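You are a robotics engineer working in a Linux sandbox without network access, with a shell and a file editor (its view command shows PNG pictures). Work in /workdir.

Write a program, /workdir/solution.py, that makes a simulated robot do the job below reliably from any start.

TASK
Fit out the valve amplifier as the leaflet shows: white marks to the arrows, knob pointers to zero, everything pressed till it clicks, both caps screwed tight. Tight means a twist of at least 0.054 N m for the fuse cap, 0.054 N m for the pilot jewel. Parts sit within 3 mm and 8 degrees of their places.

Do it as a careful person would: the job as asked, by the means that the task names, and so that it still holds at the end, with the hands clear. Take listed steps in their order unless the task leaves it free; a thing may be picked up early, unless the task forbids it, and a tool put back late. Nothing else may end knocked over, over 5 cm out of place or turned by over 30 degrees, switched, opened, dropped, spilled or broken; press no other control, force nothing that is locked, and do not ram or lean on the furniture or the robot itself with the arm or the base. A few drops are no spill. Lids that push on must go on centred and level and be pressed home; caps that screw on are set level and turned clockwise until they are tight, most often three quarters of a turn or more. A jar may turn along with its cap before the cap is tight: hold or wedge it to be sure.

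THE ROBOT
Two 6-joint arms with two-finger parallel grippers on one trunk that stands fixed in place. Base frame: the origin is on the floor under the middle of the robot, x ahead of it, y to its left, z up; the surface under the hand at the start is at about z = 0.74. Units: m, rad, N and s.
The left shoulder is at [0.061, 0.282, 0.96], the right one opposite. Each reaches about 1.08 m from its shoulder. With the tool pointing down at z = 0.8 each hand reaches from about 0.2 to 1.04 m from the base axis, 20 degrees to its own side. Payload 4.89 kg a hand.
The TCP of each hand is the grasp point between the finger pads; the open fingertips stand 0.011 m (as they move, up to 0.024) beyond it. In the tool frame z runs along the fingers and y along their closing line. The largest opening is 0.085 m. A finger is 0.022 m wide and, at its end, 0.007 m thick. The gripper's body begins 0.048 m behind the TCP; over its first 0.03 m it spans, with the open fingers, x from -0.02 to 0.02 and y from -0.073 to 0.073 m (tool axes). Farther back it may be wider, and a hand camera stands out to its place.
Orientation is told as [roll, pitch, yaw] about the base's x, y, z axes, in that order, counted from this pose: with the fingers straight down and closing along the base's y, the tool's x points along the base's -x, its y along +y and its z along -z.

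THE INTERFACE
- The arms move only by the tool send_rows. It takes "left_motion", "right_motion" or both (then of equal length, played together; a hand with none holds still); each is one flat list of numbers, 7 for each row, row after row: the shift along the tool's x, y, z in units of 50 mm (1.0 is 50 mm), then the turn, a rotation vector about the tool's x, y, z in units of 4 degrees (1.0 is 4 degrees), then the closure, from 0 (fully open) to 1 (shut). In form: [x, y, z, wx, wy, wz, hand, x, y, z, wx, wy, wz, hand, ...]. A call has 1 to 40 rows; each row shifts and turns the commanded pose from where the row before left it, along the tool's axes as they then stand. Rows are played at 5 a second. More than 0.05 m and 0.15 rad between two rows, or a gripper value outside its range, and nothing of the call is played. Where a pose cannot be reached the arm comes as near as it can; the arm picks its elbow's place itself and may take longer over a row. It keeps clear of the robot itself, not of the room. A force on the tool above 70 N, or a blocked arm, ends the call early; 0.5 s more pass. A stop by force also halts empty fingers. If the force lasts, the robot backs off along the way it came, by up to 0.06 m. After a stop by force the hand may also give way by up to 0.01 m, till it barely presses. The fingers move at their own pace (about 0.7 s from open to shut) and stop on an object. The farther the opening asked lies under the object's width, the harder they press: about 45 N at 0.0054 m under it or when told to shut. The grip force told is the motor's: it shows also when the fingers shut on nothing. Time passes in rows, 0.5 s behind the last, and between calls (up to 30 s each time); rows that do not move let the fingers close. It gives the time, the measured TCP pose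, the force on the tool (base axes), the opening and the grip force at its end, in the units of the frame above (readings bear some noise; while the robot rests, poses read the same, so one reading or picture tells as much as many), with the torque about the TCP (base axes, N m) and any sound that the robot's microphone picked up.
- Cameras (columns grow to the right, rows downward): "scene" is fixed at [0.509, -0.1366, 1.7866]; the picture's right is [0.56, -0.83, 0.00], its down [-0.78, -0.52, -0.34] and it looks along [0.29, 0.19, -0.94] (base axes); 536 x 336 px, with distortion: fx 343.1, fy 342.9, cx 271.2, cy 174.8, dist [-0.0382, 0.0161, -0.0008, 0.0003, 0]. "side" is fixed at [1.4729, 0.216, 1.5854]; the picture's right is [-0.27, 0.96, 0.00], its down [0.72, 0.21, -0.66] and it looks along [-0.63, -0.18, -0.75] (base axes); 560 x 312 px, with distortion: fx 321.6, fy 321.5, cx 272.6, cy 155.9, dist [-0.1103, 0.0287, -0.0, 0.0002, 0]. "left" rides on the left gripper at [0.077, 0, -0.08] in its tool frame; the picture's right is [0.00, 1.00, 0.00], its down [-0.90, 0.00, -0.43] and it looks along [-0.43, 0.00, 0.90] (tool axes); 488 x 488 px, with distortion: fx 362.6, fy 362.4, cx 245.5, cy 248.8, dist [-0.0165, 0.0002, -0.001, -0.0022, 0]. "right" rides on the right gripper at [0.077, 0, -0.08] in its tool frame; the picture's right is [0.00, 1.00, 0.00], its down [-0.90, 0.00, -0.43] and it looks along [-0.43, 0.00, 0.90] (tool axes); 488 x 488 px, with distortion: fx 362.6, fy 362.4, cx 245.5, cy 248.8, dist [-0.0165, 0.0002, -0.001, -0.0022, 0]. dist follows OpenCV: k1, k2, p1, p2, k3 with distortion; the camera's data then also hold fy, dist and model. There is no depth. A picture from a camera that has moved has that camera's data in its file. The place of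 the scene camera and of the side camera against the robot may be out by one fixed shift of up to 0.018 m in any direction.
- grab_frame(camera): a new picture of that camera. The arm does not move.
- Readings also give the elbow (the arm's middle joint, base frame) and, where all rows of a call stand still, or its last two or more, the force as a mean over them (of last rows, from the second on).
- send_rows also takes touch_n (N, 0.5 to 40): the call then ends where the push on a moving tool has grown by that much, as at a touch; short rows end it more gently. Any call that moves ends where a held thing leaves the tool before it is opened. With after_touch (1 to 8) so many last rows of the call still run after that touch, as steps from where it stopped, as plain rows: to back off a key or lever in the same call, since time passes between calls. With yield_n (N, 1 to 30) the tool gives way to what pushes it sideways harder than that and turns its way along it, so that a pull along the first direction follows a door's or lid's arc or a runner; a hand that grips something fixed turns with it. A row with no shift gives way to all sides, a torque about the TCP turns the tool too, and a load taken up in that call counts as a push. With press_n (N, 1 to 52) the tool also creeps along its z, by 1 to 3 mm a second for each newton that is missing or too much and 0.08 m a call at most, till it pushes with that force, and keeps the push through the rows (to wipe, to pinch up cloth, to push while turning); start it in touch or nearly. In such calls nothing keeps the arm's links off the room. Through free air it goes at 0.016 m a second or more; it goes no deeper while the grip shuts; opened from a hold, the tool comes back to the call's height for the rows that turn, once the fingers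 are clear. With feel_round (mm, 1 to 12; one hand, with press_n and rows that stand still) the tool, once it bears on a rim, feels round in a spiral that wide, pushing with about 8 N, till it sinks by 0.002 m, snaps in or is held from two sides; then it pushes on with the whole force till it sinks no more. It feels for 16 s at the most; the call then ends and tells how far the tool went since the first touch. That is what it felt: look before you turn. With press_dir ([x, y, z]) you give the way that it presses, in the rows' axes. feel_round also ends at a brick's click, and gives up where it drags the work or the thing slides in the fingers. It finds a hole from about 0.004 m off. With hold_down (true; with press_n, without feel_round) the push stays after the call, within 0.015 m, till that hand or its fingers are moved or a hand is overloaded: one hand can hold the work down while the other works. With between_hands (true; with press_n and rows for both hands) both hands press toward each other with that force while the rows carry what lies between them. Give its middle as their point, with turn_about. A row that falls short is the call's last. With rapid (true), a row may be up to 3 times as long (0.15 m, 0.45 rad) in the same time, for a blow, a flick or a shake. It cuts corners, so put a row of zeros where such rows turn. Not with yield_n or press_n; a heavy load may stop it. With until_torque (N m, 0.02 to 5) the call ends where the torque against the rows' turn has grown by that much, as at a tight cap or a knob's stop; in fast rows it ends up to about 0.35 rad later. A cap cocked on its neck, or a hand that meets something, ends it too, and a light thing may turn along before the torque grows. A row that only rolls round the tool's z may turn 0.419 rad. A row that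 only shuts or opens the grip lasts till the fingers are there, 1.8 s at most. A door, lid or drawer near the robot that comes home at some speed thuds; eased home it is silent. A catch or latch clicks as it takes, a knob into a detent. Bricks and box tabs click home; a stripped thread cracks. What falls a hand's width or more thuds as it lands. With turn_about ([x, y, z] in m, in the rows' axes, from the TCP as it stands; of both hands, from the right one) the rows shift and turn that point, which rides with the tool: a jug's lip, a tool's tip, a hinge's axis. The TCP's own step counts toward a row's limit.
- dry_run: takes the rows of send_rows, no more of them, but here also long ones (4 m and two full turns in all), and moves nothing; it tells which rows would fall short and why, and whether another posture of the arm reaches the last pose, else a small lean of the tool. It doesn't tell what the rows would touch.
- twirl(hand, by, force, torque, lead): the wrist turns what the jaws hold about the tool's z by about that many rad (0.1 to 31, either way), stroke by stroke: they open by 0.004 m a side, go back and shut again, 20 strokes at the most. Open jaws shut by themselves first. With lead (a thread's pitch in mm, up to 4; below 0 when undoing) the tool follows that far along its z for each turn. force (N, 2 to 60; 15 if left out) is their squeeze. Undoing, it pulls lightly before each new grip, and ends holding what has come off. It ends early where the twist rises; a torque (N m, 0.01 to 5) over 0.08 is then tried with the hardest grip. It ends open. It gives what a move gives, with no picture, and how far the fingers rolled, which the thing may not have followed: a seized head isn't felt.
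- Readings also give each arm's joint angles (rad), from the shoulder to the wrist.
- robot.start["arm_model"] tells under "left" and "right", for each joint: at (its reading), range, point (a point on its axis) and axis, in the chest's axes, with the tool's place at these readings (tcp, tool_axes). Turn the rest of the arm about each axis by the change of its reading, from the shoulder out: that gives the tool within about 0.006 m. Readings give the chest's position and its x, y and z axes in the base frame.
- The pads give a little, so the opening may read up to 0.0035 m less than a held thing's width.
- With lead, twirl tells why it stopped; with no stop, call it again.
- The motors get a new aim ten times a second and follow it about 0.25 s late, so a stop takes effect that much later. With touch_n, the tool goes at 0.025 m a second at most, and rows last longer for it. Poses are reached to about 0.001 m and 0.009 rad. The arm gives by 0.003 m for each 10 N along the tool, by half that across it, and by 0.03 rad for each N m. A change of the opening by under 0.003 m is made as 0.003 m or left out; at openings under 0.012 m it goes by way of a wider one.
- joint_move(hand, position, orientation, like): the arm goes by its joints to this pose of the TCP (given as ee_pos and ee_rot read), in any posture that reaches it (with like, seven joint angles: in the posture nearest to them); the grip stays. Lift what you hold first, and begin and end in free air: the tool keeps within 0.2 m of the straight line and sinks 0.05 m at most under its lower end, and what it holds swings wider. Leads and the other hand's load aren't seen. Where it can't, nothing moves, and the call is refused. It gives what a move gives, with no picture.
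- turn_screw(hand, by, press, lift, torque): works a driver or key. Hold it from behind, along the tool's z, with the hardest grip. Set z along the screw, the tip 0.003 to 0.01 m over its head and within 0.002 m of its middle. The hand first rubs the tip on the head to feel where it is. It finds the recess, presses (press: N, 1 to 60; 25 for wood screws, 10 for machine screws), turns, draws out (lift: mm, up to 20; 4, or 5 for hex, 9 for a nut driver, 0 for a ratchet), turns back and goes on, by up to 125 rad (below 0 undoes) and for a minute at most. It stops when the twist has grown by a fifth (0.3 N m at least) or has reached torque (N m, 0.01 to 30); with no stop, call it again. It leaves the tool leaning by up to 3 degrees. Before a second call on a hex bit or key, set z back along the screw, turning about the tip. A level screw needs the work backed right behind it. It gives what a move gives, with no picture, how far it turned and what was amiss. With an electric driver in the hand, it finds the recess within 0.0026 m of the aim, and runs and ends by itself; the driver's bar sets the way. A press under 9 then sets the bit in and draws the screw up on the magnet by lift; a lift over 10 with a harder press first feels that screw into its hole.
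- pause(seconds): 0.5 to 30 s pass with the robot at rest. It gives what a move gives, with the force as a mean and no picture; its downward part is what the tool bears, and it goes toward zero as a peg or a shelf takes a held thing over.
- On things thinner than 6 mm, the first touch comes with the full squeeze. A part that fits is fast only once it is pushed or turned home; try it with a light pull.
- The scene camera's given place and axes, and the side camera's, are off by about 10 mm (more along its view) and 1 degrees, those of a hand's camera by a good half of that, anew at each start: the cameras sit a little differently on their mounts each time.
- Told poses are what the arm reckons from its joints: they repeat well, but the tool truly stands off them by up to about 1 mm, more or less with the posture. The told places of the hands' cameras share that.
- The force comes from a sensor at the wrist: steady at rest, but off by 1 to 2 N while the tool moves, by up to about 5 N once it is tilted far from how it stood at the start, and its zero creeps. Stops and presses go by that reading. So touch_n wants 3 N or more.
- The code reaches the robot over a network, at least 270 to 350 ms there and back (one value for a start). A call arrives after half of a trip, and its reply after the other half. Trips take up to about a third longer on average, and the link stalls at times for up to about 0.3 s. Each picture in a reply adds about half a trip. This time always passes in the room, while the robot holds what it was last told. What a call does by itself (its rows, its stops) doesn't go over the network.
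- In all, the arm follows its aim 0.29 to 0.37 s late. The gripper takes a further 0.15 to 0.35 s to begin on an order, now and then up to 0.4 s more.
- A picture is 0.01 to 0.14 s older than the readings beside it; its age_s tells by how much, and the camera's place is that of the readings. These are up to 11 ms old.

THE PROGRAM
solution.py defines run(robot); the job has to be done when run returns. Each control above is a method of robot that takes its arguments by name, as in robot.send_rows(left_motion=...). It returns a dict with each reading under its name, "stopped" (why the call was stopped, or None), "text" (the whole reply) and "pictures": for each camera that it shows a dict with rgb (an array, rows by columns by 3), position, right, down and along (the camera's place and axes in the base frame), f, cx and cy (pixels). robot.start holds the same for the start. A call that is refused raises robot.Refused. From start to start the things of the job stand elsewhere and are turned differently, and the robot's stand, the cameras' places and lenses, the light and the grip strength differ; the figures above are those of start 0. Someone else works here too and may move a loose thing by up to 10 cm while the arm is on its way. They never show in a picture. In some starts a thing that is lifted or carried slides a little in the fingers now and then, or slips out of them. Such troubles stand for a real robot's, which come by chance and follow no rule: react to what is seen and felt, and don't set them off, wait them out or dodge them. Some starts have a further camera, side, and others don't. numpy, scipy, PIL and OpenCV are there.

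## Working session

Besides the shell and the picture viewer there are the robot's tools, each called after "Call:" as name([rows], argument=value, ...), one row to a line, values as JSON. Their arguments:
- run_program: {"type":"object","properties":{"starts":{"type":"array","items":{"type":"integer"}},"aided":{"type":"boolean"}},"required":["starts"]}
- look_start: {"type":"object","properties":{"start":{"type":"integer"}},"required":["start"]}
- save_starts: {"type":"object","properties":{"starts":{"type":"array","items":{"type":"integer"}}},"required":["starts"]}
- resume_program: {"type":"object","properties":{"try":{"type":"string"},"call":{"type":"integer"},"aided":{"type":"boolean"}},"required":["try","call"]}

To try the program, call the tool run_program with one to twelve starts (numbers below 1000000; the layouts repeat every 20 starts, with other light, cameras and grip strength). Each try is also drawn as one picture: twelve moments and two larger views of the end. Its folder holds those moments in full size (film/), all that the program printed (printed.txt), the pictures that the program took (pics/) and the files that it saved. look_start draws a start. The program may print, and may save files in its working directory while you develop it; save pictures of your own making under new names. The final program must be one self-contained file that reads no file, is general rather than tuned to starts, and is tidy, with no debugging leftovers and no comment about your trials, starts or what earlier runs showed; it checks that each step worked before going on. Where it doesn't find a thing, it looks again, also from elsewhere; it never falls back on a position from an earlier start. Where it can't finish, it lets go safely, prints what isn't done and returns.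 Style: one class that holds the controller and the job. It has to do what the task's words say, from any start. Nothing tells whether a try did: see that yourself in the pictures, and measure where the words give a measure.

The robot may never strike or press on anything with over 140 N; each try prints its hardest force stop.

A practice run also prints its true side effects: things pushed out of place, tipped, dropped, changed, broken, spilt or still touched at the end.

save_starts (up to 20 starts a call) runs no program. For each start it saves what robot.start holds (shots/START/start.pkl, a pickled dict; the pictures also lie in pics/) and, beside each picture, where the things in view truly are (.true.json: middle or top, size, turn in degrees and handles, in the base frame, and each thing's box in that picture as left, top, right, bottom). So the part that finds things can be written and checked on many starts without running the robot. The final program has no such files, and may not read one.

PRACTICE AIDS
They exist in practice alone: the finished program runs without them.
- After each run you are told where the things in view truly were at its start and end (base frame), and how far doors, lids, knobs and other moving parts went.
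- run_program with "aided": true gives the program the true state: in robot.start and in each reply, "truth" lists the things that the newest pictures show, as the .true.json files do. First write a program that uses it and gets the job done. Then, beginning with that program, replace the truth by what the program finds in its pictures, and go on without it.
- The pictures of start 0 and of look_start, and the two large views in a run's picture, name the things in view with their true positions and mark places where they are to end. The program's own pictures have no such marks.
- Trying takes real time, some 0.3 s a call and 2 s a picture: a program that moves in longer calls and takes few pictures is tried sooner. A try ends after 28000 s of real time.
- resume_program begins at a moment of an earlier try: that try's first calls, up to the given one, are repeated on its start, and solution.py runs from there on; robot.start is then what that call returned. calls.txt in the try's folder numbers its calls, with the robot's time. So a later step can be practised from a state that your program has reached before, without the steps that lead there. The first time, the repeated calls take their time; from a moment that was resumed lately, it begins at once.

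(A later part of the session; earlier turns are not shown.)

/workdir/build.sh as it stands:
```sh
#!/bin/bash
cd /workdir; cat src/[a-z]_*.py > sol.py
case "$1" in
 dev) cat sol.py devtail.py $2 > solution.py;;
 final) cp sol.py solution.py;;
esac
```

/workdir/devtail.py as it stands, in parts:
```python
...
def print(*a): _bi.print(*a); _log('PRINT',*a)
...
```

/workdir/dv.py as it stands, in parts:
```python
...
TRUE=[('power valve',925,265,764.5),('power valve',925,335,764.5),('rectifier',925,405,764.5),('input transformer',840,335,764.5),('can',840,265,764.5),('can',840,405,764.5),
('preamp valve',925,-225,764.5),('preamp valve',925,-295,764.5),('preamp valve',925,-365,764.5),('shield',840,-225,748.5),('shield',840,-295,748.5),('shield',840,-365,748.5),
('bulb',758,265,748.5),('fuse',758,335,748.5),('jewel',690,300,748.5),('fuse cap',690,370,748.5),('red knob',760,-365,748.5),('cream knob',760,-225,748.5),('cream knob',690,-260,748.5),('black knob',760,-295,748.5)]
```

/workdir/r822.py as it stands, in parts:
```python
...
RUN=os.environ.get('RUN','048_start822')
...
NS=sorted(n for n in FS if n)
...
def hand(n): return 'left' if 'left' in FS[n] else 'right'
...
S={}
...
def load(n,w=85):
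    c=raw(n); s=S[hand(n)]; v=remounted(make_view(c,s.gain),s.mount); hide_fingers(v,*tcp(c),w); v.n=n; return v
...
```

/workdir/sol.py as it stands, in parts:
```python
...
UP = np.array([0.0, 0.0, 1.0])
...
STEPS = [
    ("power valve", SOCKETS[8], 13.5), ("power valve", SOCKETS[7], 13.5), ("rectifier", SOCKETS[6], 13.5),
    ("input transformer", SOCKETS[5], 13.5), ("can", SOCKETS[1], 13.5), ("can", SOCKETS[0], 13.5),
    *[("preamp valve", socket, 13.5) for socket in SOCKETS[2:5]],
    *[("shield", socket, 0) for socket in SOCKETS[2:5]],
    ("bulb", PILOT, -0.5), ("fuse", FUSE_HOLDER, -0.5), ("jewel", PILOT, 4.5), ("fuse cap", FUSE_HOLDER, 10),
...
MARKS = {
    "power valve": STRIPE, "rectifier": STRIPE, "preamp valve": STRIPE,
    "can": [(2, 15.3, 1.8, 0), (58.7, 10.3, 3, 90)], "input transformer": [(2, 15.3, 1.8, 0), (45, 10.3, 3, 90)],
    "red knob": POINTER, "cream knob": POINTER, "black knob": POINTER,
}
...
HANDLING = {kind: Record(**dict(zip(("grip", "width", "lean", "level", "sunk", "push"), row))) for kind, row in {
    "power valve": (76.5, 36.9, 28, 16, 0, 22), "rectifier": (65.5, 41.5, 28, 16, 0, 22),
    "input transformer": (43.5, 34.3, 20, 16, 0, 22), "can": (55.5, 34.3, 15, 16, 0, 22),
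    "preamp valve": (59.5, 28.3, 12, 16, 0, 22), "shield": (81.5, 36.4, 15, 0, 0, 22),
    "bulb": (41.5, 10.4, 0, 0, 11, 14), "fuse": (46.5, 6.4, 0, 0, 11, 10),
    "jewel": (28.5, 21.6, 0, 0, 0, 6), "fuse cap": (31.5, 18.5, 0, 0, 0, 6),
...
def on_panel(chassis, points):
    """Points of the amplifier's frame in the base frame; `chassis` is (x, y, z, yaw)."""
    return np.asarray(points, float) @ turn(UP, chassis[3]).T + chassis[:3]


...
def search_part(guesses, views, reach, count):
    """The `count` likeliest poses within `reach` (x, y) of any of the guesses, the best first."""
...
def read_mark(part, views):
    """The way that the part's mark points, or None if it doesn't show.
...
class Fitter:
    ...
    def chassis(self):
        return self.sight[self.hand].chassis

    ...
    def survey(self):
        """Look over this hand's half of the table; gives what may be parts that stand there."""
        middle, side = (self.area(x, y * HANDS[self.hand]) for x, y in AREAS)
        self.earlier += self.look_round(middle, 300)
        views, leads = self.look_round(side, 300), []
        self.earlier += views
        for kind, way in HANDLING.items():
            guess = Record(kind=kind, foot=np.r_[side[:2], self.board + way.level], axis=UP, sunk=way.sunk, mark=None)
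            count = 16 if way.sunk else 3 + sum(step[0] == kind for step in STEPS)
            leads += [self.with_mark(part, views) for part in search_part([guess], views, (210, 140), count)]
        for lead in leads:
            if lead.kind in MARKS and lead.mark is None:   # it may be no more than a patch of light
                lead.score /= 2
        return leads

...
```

```bash
cd /workdir && cat src/a_head.py; ls runs | tail -30
```

```text
"""Fit out the valve amplifier as its leaflet shows.

Lengths are in mm and angles in degrees; only the calls to the robot use m and rad.
"""
from collections import Counter
from functools import reduce
from itertools import product
from types import SimpleNamespace as Record

import cv2
import numpy as np
from scipy import ndimage
from scipy.optimize import least_squares
from scipy.spatial.transform import Rotation

UP = np.array([0.0, 0.0, 1.0])
TABLE = 740.0

# The robot's hand, in its tool frame.
HANDS = {"left": 1, "right": -1}
FINGERS_DOWN = np.diag([-1.0, 1.0, -1.0])
CAMERA_AT = np.array([77.0, 0.0, -80.0])
CAMERA_LOOKS = np.array([-0.43, 0.0, 0.90])
FULL_OPENING = 85.0
FINGERTIP = 24.0
WRIST_RADIUS = 70.0
ROW_SHIFT, ROW_TURN, ROWS_PER_CALL = 50.0, 4.0, 40
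# Balls (x, y, z, radius) that fill the gripper with its camera, and a finger from the middle of its pad's end.
BODY = np.array([(0, y, -72, 20) for y in (-26, 0, 26)] + [(0, y, -73, 12) for y in (-55, 55)]
                + [(0, 0, -115, 42), (0, 0, -165, 45), (0, 0, -215, 55), (50, 0, -100, 20), (81, 0, -88, 22)])
FINGER = np.array([(0, 3.6, -3.6, 3.6), (0, 6.3, -18, 6.3), (0, 9, -31, 9), (0, 16, -50, 14), (0, 33, -68, 11)]
                  + [(side * x, y, z, radius) for side in (1, -1) for x, y, z, radius in (
                      (10, 1, -1, 1), (10, 6, -1, 1), (5.5, 3.5, -3, 3), (7.4, 3.6, -8, 3.6), (7.5, 3.5, -25, 3.5),
                      (9, 7.5, -10, 2), (9, 10.5, -20, 2.5), (10, 15, -29, 3), (10, 20.5, -38, 3),
                      (8, 25.5, -51, 6.5), (14, 7.5, -44.5, 6))])

# The amplifier, in a frame on its panel: x to the rear, y to the left, z up.
PANEL_HEIGHT = 49.0
SOCKET_TOP = 14.0
BOARD, BOARD_THICKNESS = (-197, 142, -430, 430), 8.5
LEAFLET = (225, 400, -265, 265)
CHASSIS = (-103, 117, -185, 185)
FRONT_STRIP = (-103, -41, -185, 185)
TRANSFORMERS = [(50, 115, 105, 180), (55, 115, -180, -115)]
TRANSFORMER_TOP = 68.0
SOCKETS = [(0, y) for y in range(150, -151, -60)] + [(80, 55), (80, -8), (80, -70)]
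SHAFTS = [(-68, y) for y in range(40, -141, -60)]
FUSE_HOLDER, PILOT = (-68, 150), (-68, 100)
POSTS = [(*place, radius, SOCKET_TOP) for radius, places in ((14.5, SOCKETS), (4, SHAFTS), (9, (FUSE_HOLDER, PILOT)))
         for place in places]
ARROW, ZERO = 180.0, 150.0
# The left hand's places (x, y, yaw, lean) for calibrating its camera on the amplifier; the right hand's mirror them.
CALIBRATION_POSES = [(-20, 30, 100, 0), (-20, 120, 0, 0), (-20, 30, -100, 0), (-40, -50, 0, 15), (-95, 30, 0, 32)]
# The middles of the areas that are searched for parts, on the left; those on the right mirror them.
AREAS = [(-10, 100), (-20, 330)]
FURTHER_AREAS = [(-110, 130), (-110, 390), (70, 130), (70, 390), (-20, 600)]

# The leaflet's steps: the part, its place, and the height of its foot when it is home.
STEPS = [
    ("power valve", SOCKETS[8], 13.5), ("power valve", SOCKETS[7], 13.5), ("rectifier", SOCKETS[6], 13.5),
    ("input transformer", SOCKETS[5], 13.5), ("can", SOCKETS[1], 13.5), ("can", SOCKETS[0], 13.5),
    *[("preamp valve", socket, 13.5) for socket in SOCKETS[2:5]],
    *[("shield", socket, 0) for socket in SOCKETS[2:5]],
    ("bulb", PILOT, -0.5), ("fuse", FUSE_HOLDER, -0.5), ("jewel", PILOT, 4.5), ("fuse cap", FUSE_HOLDER, 10),
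    *[(f"{colour} knob", shaft, 2) for colour, shaft in zip(("red", "cream", "cream", "black"), SHAFTS)],
]

# The parts are solids of revolution. Each vertex of a profile is (height over the foot, radius,
# finish of the surface from there up to the next vertex).
SPIGOT = [(-13, 0, "black"), (-13, 3.5, "black"), (0, 3.5, "black")]
PROFILES = {
    "power valve": SPIGOT + [(0, 15, "black"), (18.5, 15, "glass"), (28, 18.4, "glass"), (74.5, 18.4, "chrome"),
                             (84.5, 15, "chrome"), (88, 7, "chrome"), (88.5, 0, None)],
    "rectifier": SPIGOT + [(0, 15.5, "red"), (18, 15.5, "glass"), (26.5, 15.8, "glass"), (48.5, 21, "glass"),
                           (61.5, 19.5, "glass"), (79.5, 15, "chrome"), (86, 11.7, "chrome"),
                           (88.5, 5, "chrome"), (88.5, 0, None)],
    "input transformer": SPIGOT + [(0, 15.3, "black"), (8, 15.3, "gold"), (8, 17, "gold"), (43.5, 17, "gold"),
                                   (45, 14, "gold"), (45, 0, None)],
    "can": SPIGOT + [(0, 15.3, "black"), (8, 15.3, "blue"), (8, 17, "blue"), (57.5, 17, "blue"),
                     (58.5, 14, "blue"), (58.5, 0, None)],
    "preamp valve": SPIGOT + [(0, 15.5, "brown"), (19, 15.5, "glass"), (19, 14.2, "glass"), (55, 14.2, "chrome"),
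                              (60.5, 13, "chrome"), (64, 8, "chrome"), (65.5, 0, None)],
    "shield": [(0, 0, "black"), (0, 17, "mirror"), (0, 18.2, "mirror"), (84, 18.2, "steel"), (86, 16.5, "steel"),
               (86.2, 9, "black"), (86.2, 0, None)],
    "bulb": [(0, 0, "gold"), (0, 4.3, "gold"), (14, 4.3, "white"), (17.5, 5.3, "white"), (25.5, 5.3, "white"),
             (30, 2.8, "white"), (30, 0, None)],
    "fuse": [(0, 0, "mirror"), (0, 3, "mirror"), (6, 3, "white"), (26.5, 3, "mirror"), (31.5, 3, "chrome"),
             (31.5, 0, None)],
    "jewel": [(0, 0, "black"), (0, 8, "mirror"), (0, 11.4, "mirror"), (12, 11.4, "orange"), (12, 10.2, "orange"),
              (23.5, 10.2, "orange"), (30, 6.1, "orange"), (30.5, 0, None)],
    "fuse cap": [(0, 0, "black"), (0, 9.3, "black"), (25, 9.3, "black"), (27, 8, "black"), (27, 0, None)],
    **{f"{colour} knob": [(0, 0, "black"), (0, 3.2, colour), (0, 13.6, colour), (3.5, 13.6, colour),
                          (5, 11.3, colour), (19, 10, colour), (21, 9, colour), (21, 0, None)]
       for colour in ("red", "cream", "black")},
}
# A finish's log brightness, red over green and green over blue; then the play in brightness and in hue.
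FINISHES = {
    "black": (4.1, 0.07, 0.10, 0.45, 0.13), "blue": (4.5, -0.32, -0.43, 0.45, 0.22),
    "brown": (4.4, 0.35, 0.37, 0.50, 0.15), "chrome": (4.6, 0.05, 0.08, 0.90, 0.15),
    "cream": (5.25, 0.05, 0.12, 0.40, 0.08), "glass": (4.6, 0.10, 0.15, 0.55, 0.18),
    "gold": (4.65, 0.23, 0.68, 0.50, 0.19), "mirror": (4.9, 0.10, 0.18, 0.80, 0.22),
    "orange": (4.75, 0.55, 0.70, 0.45, 0.22), "red": (4.35, 0.78, 0.20, 0.45, 0.24),
    "steel": (5.0, 0.03, 0.05, 0.60, 0.11), "white": (5.25, 0.03, 0.07, 0.45, 0.09),
}
# Points along a part's mark: (height, radius, half the mark's width, the surface's rise towards the top).
STRIPE = [(height, 15.3, 1.8, 0) for height in (3, 6, 9, 12, 15)]
POINTER = [(21, radius, 0.9, 90) for radius in (2, 3.4, 4.8, 6.2, 7.6, 9)]
MARKS = {
    "power valve": STRIPE, "rectifier": STRIPE, "preamp valve": STRIPE,
    "can": [(2, 15.3, 1.8, 0), (58.7, 10.3, 3, 90)], "input transformer": [(2, 15.3, 1.8, 0), (45, 10.3, 3, 90)],
    "red knob": POINTER, "cream knob": POINTER, "black knob": POINTER,
}
# How a part is taken: the TCP's height over its foot, its width there, the hand's least lean,
# the height over the board at which it waits, how deep it stands in a rack, and the push that takes it home.
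HANDLING = {kind: Record(**dict(zip(("grip", "width", "lean", "level", "sunk", "push"), row))) for kind, row in {
    "power valve": (76.5, 36.9, 28, 16, 0, 22), "rectifier": (65.5, 41.5, 28, 16, 0, 22),
    "input transformer": (43.5, 34.3, 20, 16, 0, 22), "can": (55.5, 34.3, 15, 16, 0, 22),
    "preamp valve": (59.5, 28.3, 12, 16, 0, 22), "shield": (81.5, 36.4, 15, 0, 0, 22),
    "bulb": (41.5, 10.4, 0, 0, 11, 14), "fuse": (46.5, 6.4, 0, 0, 11, 10),
    "jewel": (28.5, 21.6, 0, 0, 0, 6), "fuse cap": (31.5, 18.5, 0, 0, 0, 6),
    **{f"{colour} knob": (30.5, 21.6, 0, 0, 0, 22) for colour in ("red", "cream", "black")},
}.items()}
CAPS = ("jewel", "fuse cap")
TIGHT = 0.054
STROKE = 42.0   # caps are turned in strokes of this much to either side, which keeps the fingers off the cans
040_start611
041_start700
041_start701
041_start702
041_start703
041_start704
041_start705
041_start706
041_start707
042_start703
043_start703
044_start703
045_start703
046_start703
047_start808
047_start809
047_start810
047_start811
047_start812
047_start813
047_start814
047_start815
048_start816
048_start817
048_start818
048_start819
048_start820
048_start821
048_start822
048_start823
```

```bash
cd /workdir && cat > tsurv.py <<'E'
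from r822 import *
import sys
R=[n for n in NS if hand(n)=='right']; L=[n for n in NS if hand(n)=='left']
out=[]
for h,ns,sg in(('right',R[12:18],-1),('left',L[12:18],1)):
    V=[load(n) for n in ns]; side=on_panel(S['right'].chassis,(-20,330*sg,-19))
    for kind,way in HANDLING.items():
        guess=Record(kind=kind,foot=np.r_[side[:2],S[h].chassis[2]-49+way.level],axis=UP,sunk=way.sunk,mark=None)
        count=16 if way.sunk else 3+sum(s[0]==kind for s in STEPS)
        for p in search_part([guess],V,(210,140),count):
            m=read_mark(p,V) if kind in MARKS else None
            real=any(t[0]==kind and np.hypot(t[1]-p.foot[0],t[2]-p.foot[1])<6 for t in TRUE)
            near=min(np.hypot(t[1]-p.foot[0],t[2]-p.foot[1]) for t in TRUE)
            out.append((kind,p.score,m is not None,real,near))
s=RUN+': '
for kind in HANDLING:
    f=lambda o:o[1]/(2 if kind in MARKS and not o[2] else 1)
    re=[o for o in out if o[0]==kind and o[3]]; ph=[o for o in out if o[0]==kind and not o[3] and o[4]>20]
    nom=[round(o[1],2) for o in re if kind in MARKS and not o[2]]
    lo=min([f(o) for o in re],default=0); hi=max([f(o) for o in ph],default=0)
    if nom or hi>0.6*lo or len(re)<sum(t[0]==kind for t in TRUE): s+=f'[{kind} n{len(re)} nomark{nom} lo{lo:.2f} ph{hi:.2f}] '
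print(s,flush=True)
E
time (ls runs | grep -E '^(047|048)_' | OMP_NUM_THREADS=1 timeout 560 xargs -P2 -I{} env RUN={} python tsurv.py)
```

```text
047_start809: 
047_start808: 
047_start811: 
047_start810: 
047_start812: [fuse n1 nomark[] lo0.16 ph0.10] 
047_start813: 
047_start814: 
047_start815: [fuse n1 nomark[] lo0.14 ph0.10] 
048_start816: 
048_start817: [fuse n1 nomark[] lo0.17 ph0.13] 
048_start818: [fuse n1 nomark[] lo0.16 ph0.12] 
048_start819: 
048_start820: 
048_start821: 
048_start822: [fuse n1 nomark[] lo0.14 ph0.10] [cream knob n2 nomark[] lo0.24 ph0.17] 
048_start823: 
real	8m26.815s
user	14m40.190s
sys	0m3.907s
```

```bash
cd /workdir && ./build.sh dev && sed -i 's|lead.score /= 2|pass|' solution.py && grep -n -A2 "patch of light" solution.py; cat devtail.py
```

```text
984:            if lead.kind in MARKS and lead.mark is None:   # it may be no more than a patch of light
985-                pass
986-        return leads


# ======== development wrapper (not part of the final program)
import pickle as _pickle, time as _time, traceback as _tb, builtins as _bi
_LOG=open('log.txt','w')
def _log(*a): _bi.print(*a,file=_LOG); _LOG.flush()
def print(*a): _bi.print(*a); _log('PRINT',*a)
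np.set_printoptions(precision=1,suppress=True,linewidth=250)
_REC=[]; _RECF=open('rec.pkl','wb')
class _Proxy:
    def __init__(s,r): s._r=r; s.start=r.start; s.Refused=r.Refused; s.n=0
    def __getattr__(s,name):
        def call(**k):
            assert s.n<(900 if "_ARMED" in globals() and "_NDROPS" not in globals() else 1500),'call cap'
            r=getattr(s._r,name)(**k); s.n+=1; _pickle.dump((name,k,r),_RECF); _REC[:]=_REC[-2:]+[(name,k,r)]
            h=_F.hand
            if name=='grab_frame': _log(f'  {s.n} look {k["camera"]}'); return r
            opt={a:b for a,b in k.items() if 'motion' not in a and a not in('press_dir','hand')}
            txt=[l.replace('; the commanded pose is now the measured one','')[:110] for l in r['text'].split('\n') if not l.startswith(('left_','right_','chest','clock','left joints','right joints'))]
            if h+'_ee_pos' in r: _log(f"  {s.n} t={r['clock']:.0f} {h[0]} {name[:5]}{len(k.get(h+'_motion',[]))//7} {opt or ''} p={np.array(r[h+'_ee_pos'])*1000} r={np.degrees(r[h+'_ee_rot'])} F={np.array(r[h+'_wrist_force'])} Tz={r[h+'_torque'][2]} w={r[h+'_width']*1000:.1f} {txt or ''}")
            return r
        return call
def _d(p):
    if isinstance(p,Record) and hasattr(p,'kind'): return f"<{p.kind} {p.foot} ax{p.axis*100} m{'-' if p.mark is None else round(float(bearing(p.mark)),1)} s{getattr(p,'score',0):.2f}>"
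    return '' if isinstance(p,(list,dict,Record)) else str(p).replace('\n','')
def _true(p):
    T=[r['truth'] for n,k,r in _REC[-3:] if n=='grab_frame' and 'truth' in r]
    if not T: return ''
    lo,hi,_=extent(p.kind); c=p.foot+p.axis*(lo+hi)/2
    t=min(T[-1],key=lambda t:np.linalg.norm(np.array(t['centre'])*1000-c)+99*(p.kind.split()[-1][:4] not in t['name']),default=None)
    return f"TRUE {t['name'][:9]} d{np.array(t['centre'])*1000-c} mark {wrap(t['yaw']+(240 if 'knob' in p.kind else 270))} tilt {t['tilt']}" if t else ''
_cal=calibrate; _CAL=[0]
def calibrate(*a): _CAL[0]=_cal(*a); return _CAL[0]
def _wrap(name):
    f=getattr(Fitter,name)
    def g(self,*a,**k):
        t=_time.process_time()
        if name not in('inspect','check','travel','locate','plan_fitting'): _log(name.upper(),*map(_d,a))
        r=f(self,*a,**k)
        if name=='inspect': p=self.in_hand(); _log('INSPECT',_d(p),'tool',self.held.foot,_true(p))
        if name=='confirm': _log('CONFIRMED',_d(r),r.foot-a[0].foot,_true(r))
        if name in('check','examine'): _log(name.upper()+'ED',_d(r),_true(r))
        if name=='locate': [_log('   lead',_d(p),_true(p)) for p in r[:3]]
        if name=='follow_amplifier': _log('   chassis',self.chassis,_CAL[0][0],_CAL[0][2])
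        if name=='search': _log('   missing',self.missing(),'last',*map(_d,self.loose[-1:]))
        if name.startswith('plan') and r and (name=='plan_moving'): _log('   plan',r.position,attitude(r.axes),'w%.0f'%r.width,_d(r.place),attitude(r.place.tool))
        if name.startswith('plan') and not r: _log('   no plan')
        if name=='take_stock': [_log('   loose',_d(p)) for p in self.loose]
        if name=='find_amplifier': _log('   ',self.chassis.round(2).tolist(),self.sight[self.hand].mount,self.sight[self.hand].gain)
        if _time.process_time()-t>3 and name!='fit': _log(f'   ({name} cpu {_time.process_time()-t:.0f})')
        return r
    setattr(Fitter,name,g)
for _n in ('fit','take','inspect','check','survey','push_free','take_stock','find_amplifier','hover','release','let_go','travel','set_down','confirm','tighten','search','examine','locate','plan_moving','plan_fitting','follow_amplifier'):
    if hasattr(Fitter,_n): _wrap(_n)
def run(robot):
    global _F
    _pickle.dump(robot.start,_RECF); _F=Fitter(_Proxy(robot))
    try: _F.work()
    except Exception: _log(_tb.format_exc()); _bi.print(_tb.format_exc()[-600:])
    finally:
        import resource; _log('cpu',_time.process_time(),'MB',resource.getrusage(0).ru_maxrss//1000); _RECF.close()
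```

Call:
run_program(starts=[822])

```text
start 822: the program ran to its end; ended at 2587 s after 1217 calls; force stops 0; side effects: none; picture: runs/049_start822/film.png
truly, at the start (base frame, m): mains fuse middle [0.758, 0.335, 0.765], turned -90.0 degrees; rectifier valve middle [0.925, 0.405, 0.802], turned -75.0 degrees; power valve middle [0.925, 0.265, 0.802], turned -75.0 degrees; power valve middle [0.925, 0.335, 0.802], turned -89.0 degrees; can capacitor middle [0.84, 0.265, 0.787], turned -101.0 degrees; can capacitor middle [0.84, 0.405, 0.787], turned -112.0 degrees; input transformer middle [0.84, 0.335, 0.78], turned -96.0 degrees; preamp valve middle [0.925, -0.225, 0.791], turned -95.0 degrees; preamp valve middle [0.925, -0.295, 0.791], turned -113.0 degrees; preamp valve middle [0.925, -0.365, 0.791], turned -113.0 degrees; valve shield middle [0.84, -0.225, 0.791], turned -90.0 degrees; valve shield middle [0.84, -0.295, 0.791], turned -90.0 degrees; valve shield middle [0.84, -0.365, 0.791], turned -90.0 degrees; pilot bulb middle [0.758, 0.265, 0.763], turned -90.0 degrees; fuse cap middle [0.69, 0.37, 0.762], turned -90.0 degrees; pilot jewel middle [0.69, 0.3, 0.764], turned -90.0 degrees
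truly, at the end (base frame, m): rectifier valve middle [0.917, 0.075, 0.848], turned -90.0 degrees; power valve middle [0.917, -0.05, 0.848], turned -89.0 degrees; power valve middle [0.917, 0.012, 0.848], turned -90.0 degrees; can capacitor middle [0.837, 0.11, 0.833], turned -90.0 degrees; can capacitor middle [0.838, 0.17, 0.834], turned -89.0 degrees; input transformer middle [0.837, -0.13, 0.827], turned -88.0 degrees; preamp valve middle [0.837, 0.05, 0.837], turned -89.0 degrees; preamp valve middle [0.838, -0.01, 0.837], turned -90.0 degrees; preamp valve middle [0.837, -0.07, 0.837], turned -89.0 degrees; valve shield middle [0.837, 0.05, 0.84], turned -90.0 degrees; valve shield middle [0.837, -0.01, 0.84], turned -90.0 degrees; valve shield middle [0.837, -0.07, 0.84], turned -90.0 degrees; fuse cap middle [0.769, 0.17, 0.821], turned -90.0 degrees; pilot jewel middle [0.769, 0.12, 0.817], turned -90.0 degrees; red pointer knob middle [0.769, 0.06, 0.81], turned -91.0 degrees; cream pointer knob middle [0.769, 0.0, 0.81], turned -91.0 degrees
Setback: the cream knob is no longer where it was.
Setback: the fingers did not close on the cream knob.
The amplifier is fitted out.
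```

```bash
cd /workdir; grep -nE "^(FIT|SEARCH|PRINT|EXAMINED|   missing|CONFIRMED|cpu)" runs/049_start822/log.txt | cut -c1-200 | tail -60
```

```text
436:FIT preamp valve (0, -90) 13.5
465:CONFIRMED <preamp valve [838.3 -71.4 811.9] ax[ -1.9  -0.1 100. ] m-179.8 s0.26> [ 0.7 -0.3 -0.1] 
466:FIT shield (0, 30) 0
499:CONFIRMED <shield [837.5  48.9 798.2] ax[  0.1   0.  100. ] m- s0.50> [-0.2 -0.1 -0.3] 
500:FIT shield (0, -30) 0
531:CONFIRMED <shield [837.4 -11.1 798.1] ax[  0.1   0.2 100. ] m- s0.46> [-0.3 -0.  -0.4] 
532:FIT shield (0, -90) 0
564:CONFIRMED <shield [837.3 -71.  798.1] ax[  0.  -0. 100.] m- s0.50> [-0.3  0.  -0.3] 
565:FIT bulb (-68, 100) -0.5
593:CONFIRMED <bulb [770.2 120.3 796.8] ax[ -2.6   0.4 100. ] m- s0.28> [ 0.9 -0.1 -0. ] 
594:FIT fuse (-68, 150) -0.5
623:CONFIRMED <fuse [770.7 169.7 797. ] ax[ -1.    2.3 100. ] m- s0.26> [ 1.3 -0.6  0.1] 
624:FIT jewel (-68, 100) 4.5
676:CONFIRMED <jewel [770.4 121.1 802. ] ax[ -1.9  -1.3 100. ] m- s0.22> [1.1 0.7 0.1] 
677:FIT fuse cap (-68, 150) 10
732:CONFIRMED <fuse cap [768.8 169.8 807.3] ax[ -0.    0.7 100. ] m- s0.41> [-0.6 -0.6 -0.1] 
733:FIT red knob (-68, 40) 2
762:CONFIRMED <red knob [769.7  59.1 800.5] ax[ -0.  -1. 100.] m149.3 s0.40> [-0.  0. -0.] 
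763:FIT cream knob (-68, -20) 2
793:CONFIRMED <cream knob [769.9  -1.3 800.5] ax[ -0.1   1.1 100. ] m149.2 s0.37> [ 0.2 -0.3 -0. ] 
794:FIT cream knob (-68, -80) 2
807:PRINT Setback: the cream knob is no longer where it was.
830:FIT cream knob (-68, -80) 2
831:SEARCH [ 817.4 -311.   779.5] <cream knob [769.7 -61.  800.5] ax[  0.   0. 100.] m149.9 s0.00> 0
908:   missing ['cream knob'] last <black knob [ 760.5 -295.9  749.1] ax[  0.   0. 100.] m146.9 s0.46>
910:SEARCH [827.6 -81.  779.5] <cream knob [769.7 -61.  800.5] ax[  0.   0. 100.] m149.9 s0.00> 0
971:   missing ['cream knob'] last <black knob [ 760.5 -295.9  749.1] ax[  0.   0. 100.] m146.9 s0.46>
973:SEARCH [827.8 119.  779.5] <cream knob [769.7 -61.  800.5] ax[  0.   0. 100.] m149.9 s0.00> 0
1069:   missing ['cream knob'] last <black knob [ 760.5 -295.9  749.1] ax[  0.   0. 100.] m146.9 s0.46>
1071:SEARCH [818.  349.  779.5] <cream knob [769.7 -61.  800.5] ax[  0.   0. 100.] m149.9 s0.00> 0
1154:   missing [] last <cream knob [1026.4  241.1  740.3] ax[-90.9 -18.6  37.2] m- s0.15>
1170:PRINT Setback: the fingers did not close on the cream knob.
1192:FIT cream knob (-68, -80) 2
1193:SEARCH [827.8 119.  779.5] <cream knob [769.2 -59.6 799.4] ax[  0.   0. 100.] m150.0 s0.00> 0.25
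1236:   missing ['cream knob'] last <black knob [ 760.5 -295.9  749.1] ax[  0.   0. 100.] m146.9 s0.46>
1238:SEARCH [818.  349.  779.5] <cream knob [769.2 -59.6 799.4] ax[  0.   0. 100.] m150.0 s0.00> 0.25
1300:   missing ['cream knob'] last <black knob [ 760.5 -295.9  749.1] ax[  0.   0. 100.] m146.9 s0.46>
1302:SEARCH [827.6 -81.  779.5] <cream knob [769.2 -59.6 799.4] ax[  0.   0. 100.] m150.0 s0.00> 0.25
1344:   missing ['cream knob'] last <black knob [ 760.5 -295.9  749.1] ax[  0.   0. 100.] m146.9 s0.46>
1346:SEARCH [ 817.4 -311.   779.5] <cream knob [769.2 -59.6 799.4] ax[  0.   0. 100.] m150.0 s0.00> 0.25
1426:   missing ['cream knob'] last <black knob [ 760.5 -295.9  749.1] ax[  0.   0. 100.] m146.9 s0.46>
1428:SEARCH [907.9 148.9 779.5] <cream knob [769.2 -59.6 799.4] ax[  0.   0. 100.] m150.0 s0.00> 0.25
1469:   missing ['cream knob'] last <black knob [ 760.5 -295.9  749.1] ax[  0.   0. 100.] m146.9 s0.46>
1471:SEARCH [908.1 408.9 779.5] <cream knob [769.2 -59.6 799.4] ax[  0.   0. 100.] m150.0 s0.00> 0.25
1492:   missing ['cream knob'] last <black knob [ 760.5 -295.9  749.1] ax[  0.   0. 100.] m146.9 s0.46>
1494:SEARCH [727.9 149.1 779.5] <cream knob [769.2 -59.6 799.4] ax[  0.   0. 100.] m150.0 s0.00> 0.25
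1535:   missing ['cream knob'] last <black knob [ 760.5 -295.9  749.1] ax[  0.   0. 100.] m146.9 s0.46>
1537:SEARCH [728.1 409.1 779.5] <cream knob [769.2 -59.6 799.4] ax[  0.   0. 100.] m150.0 s0.00> 0.25
1556:   missing ['cream knob'] last <black knob [ 760.5 -295.9  749.1] ax[  0.   0. 100.] m146.9 s0.46>
1558:SEARCH [ 907.6 -111.1  779.5] <cream knob [769.2 -59.6 799.4] ax[  0.   0. 100.] m150.0 s0.00> 0.25
1590:   missing ['cream knob'] last <black knob [ 760.5 -295.9  749.1] ax[  0.   0. 100.] m146.9 s0.46>
1592:SEARCH [818.3 619.  779.5] <cream knob [769.2 -59.6 799.4] ax[  0.   0. 100.] m150.0 s0.00> 0.25
1611:   missing ['cream knob'] last <black knob [ 760.5 -295.9  749.1] ax[  0.   0. 100.] m146.9 s0.46>
1613:SEARCH [ 727.6 -110.9  779.5] <cream knob [769.2 -59.6 799.4] ax[  0.   0. 100.] m150.0 s0.00> 0.25
1658:   missing [] last <cream knob [ 690.5 -260.6  750.3] ax[  0.   0. 100.] m136.6 s0.41>
1686:CONFIRMED <cream knob [769.8 -61.  800.6] ax[  0.2   0.3 100. ] m149.0 s0.24> [ 0.2 -0.   0.1] 
1687:FIT black knob (-68, -140) 2
1715:CONFIRMED <black knob [ 770.  -121.2  800.5] ax[ -0.5   0.2 100. ] m149.1 s0.54> [ 0.4 -0.2  0. ] 
1716:PRINT The amplifier is fitted out.
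1721:cpu 365.985519985 MB 500
```

View /workdir/runs/049_start822/film.png

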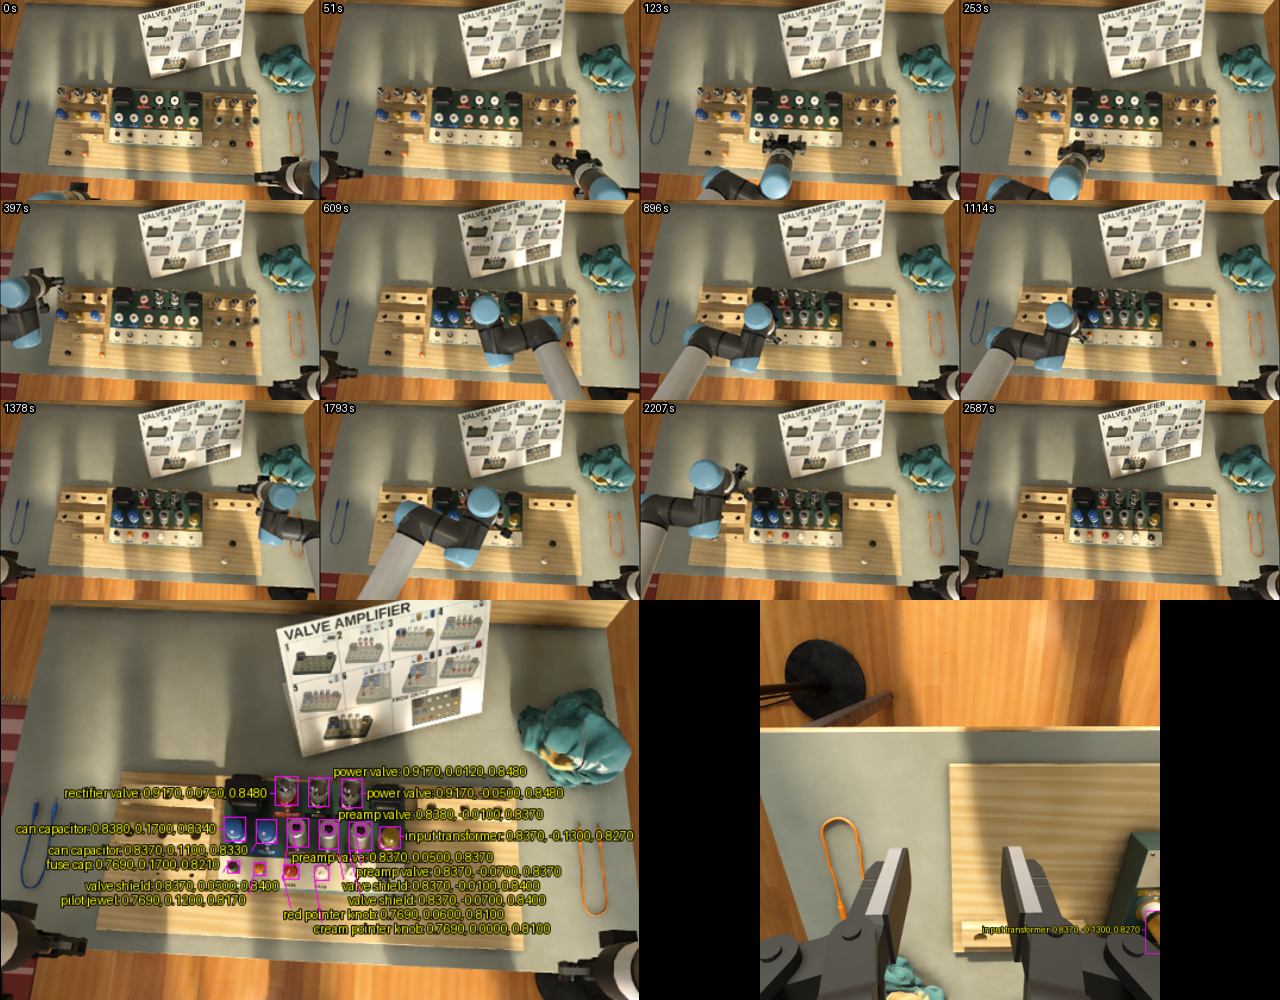

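```bash
cd /workdir && ./build.sh final && cp solution.py final_v6.py && grep -c . solution.py && grep -n "lead.score /= 2" solution.py && grep -nE "open\(|pickle|truth" solution.py; python -c "import solution"
```

```text
1348
985:                lead.score /= 2
```

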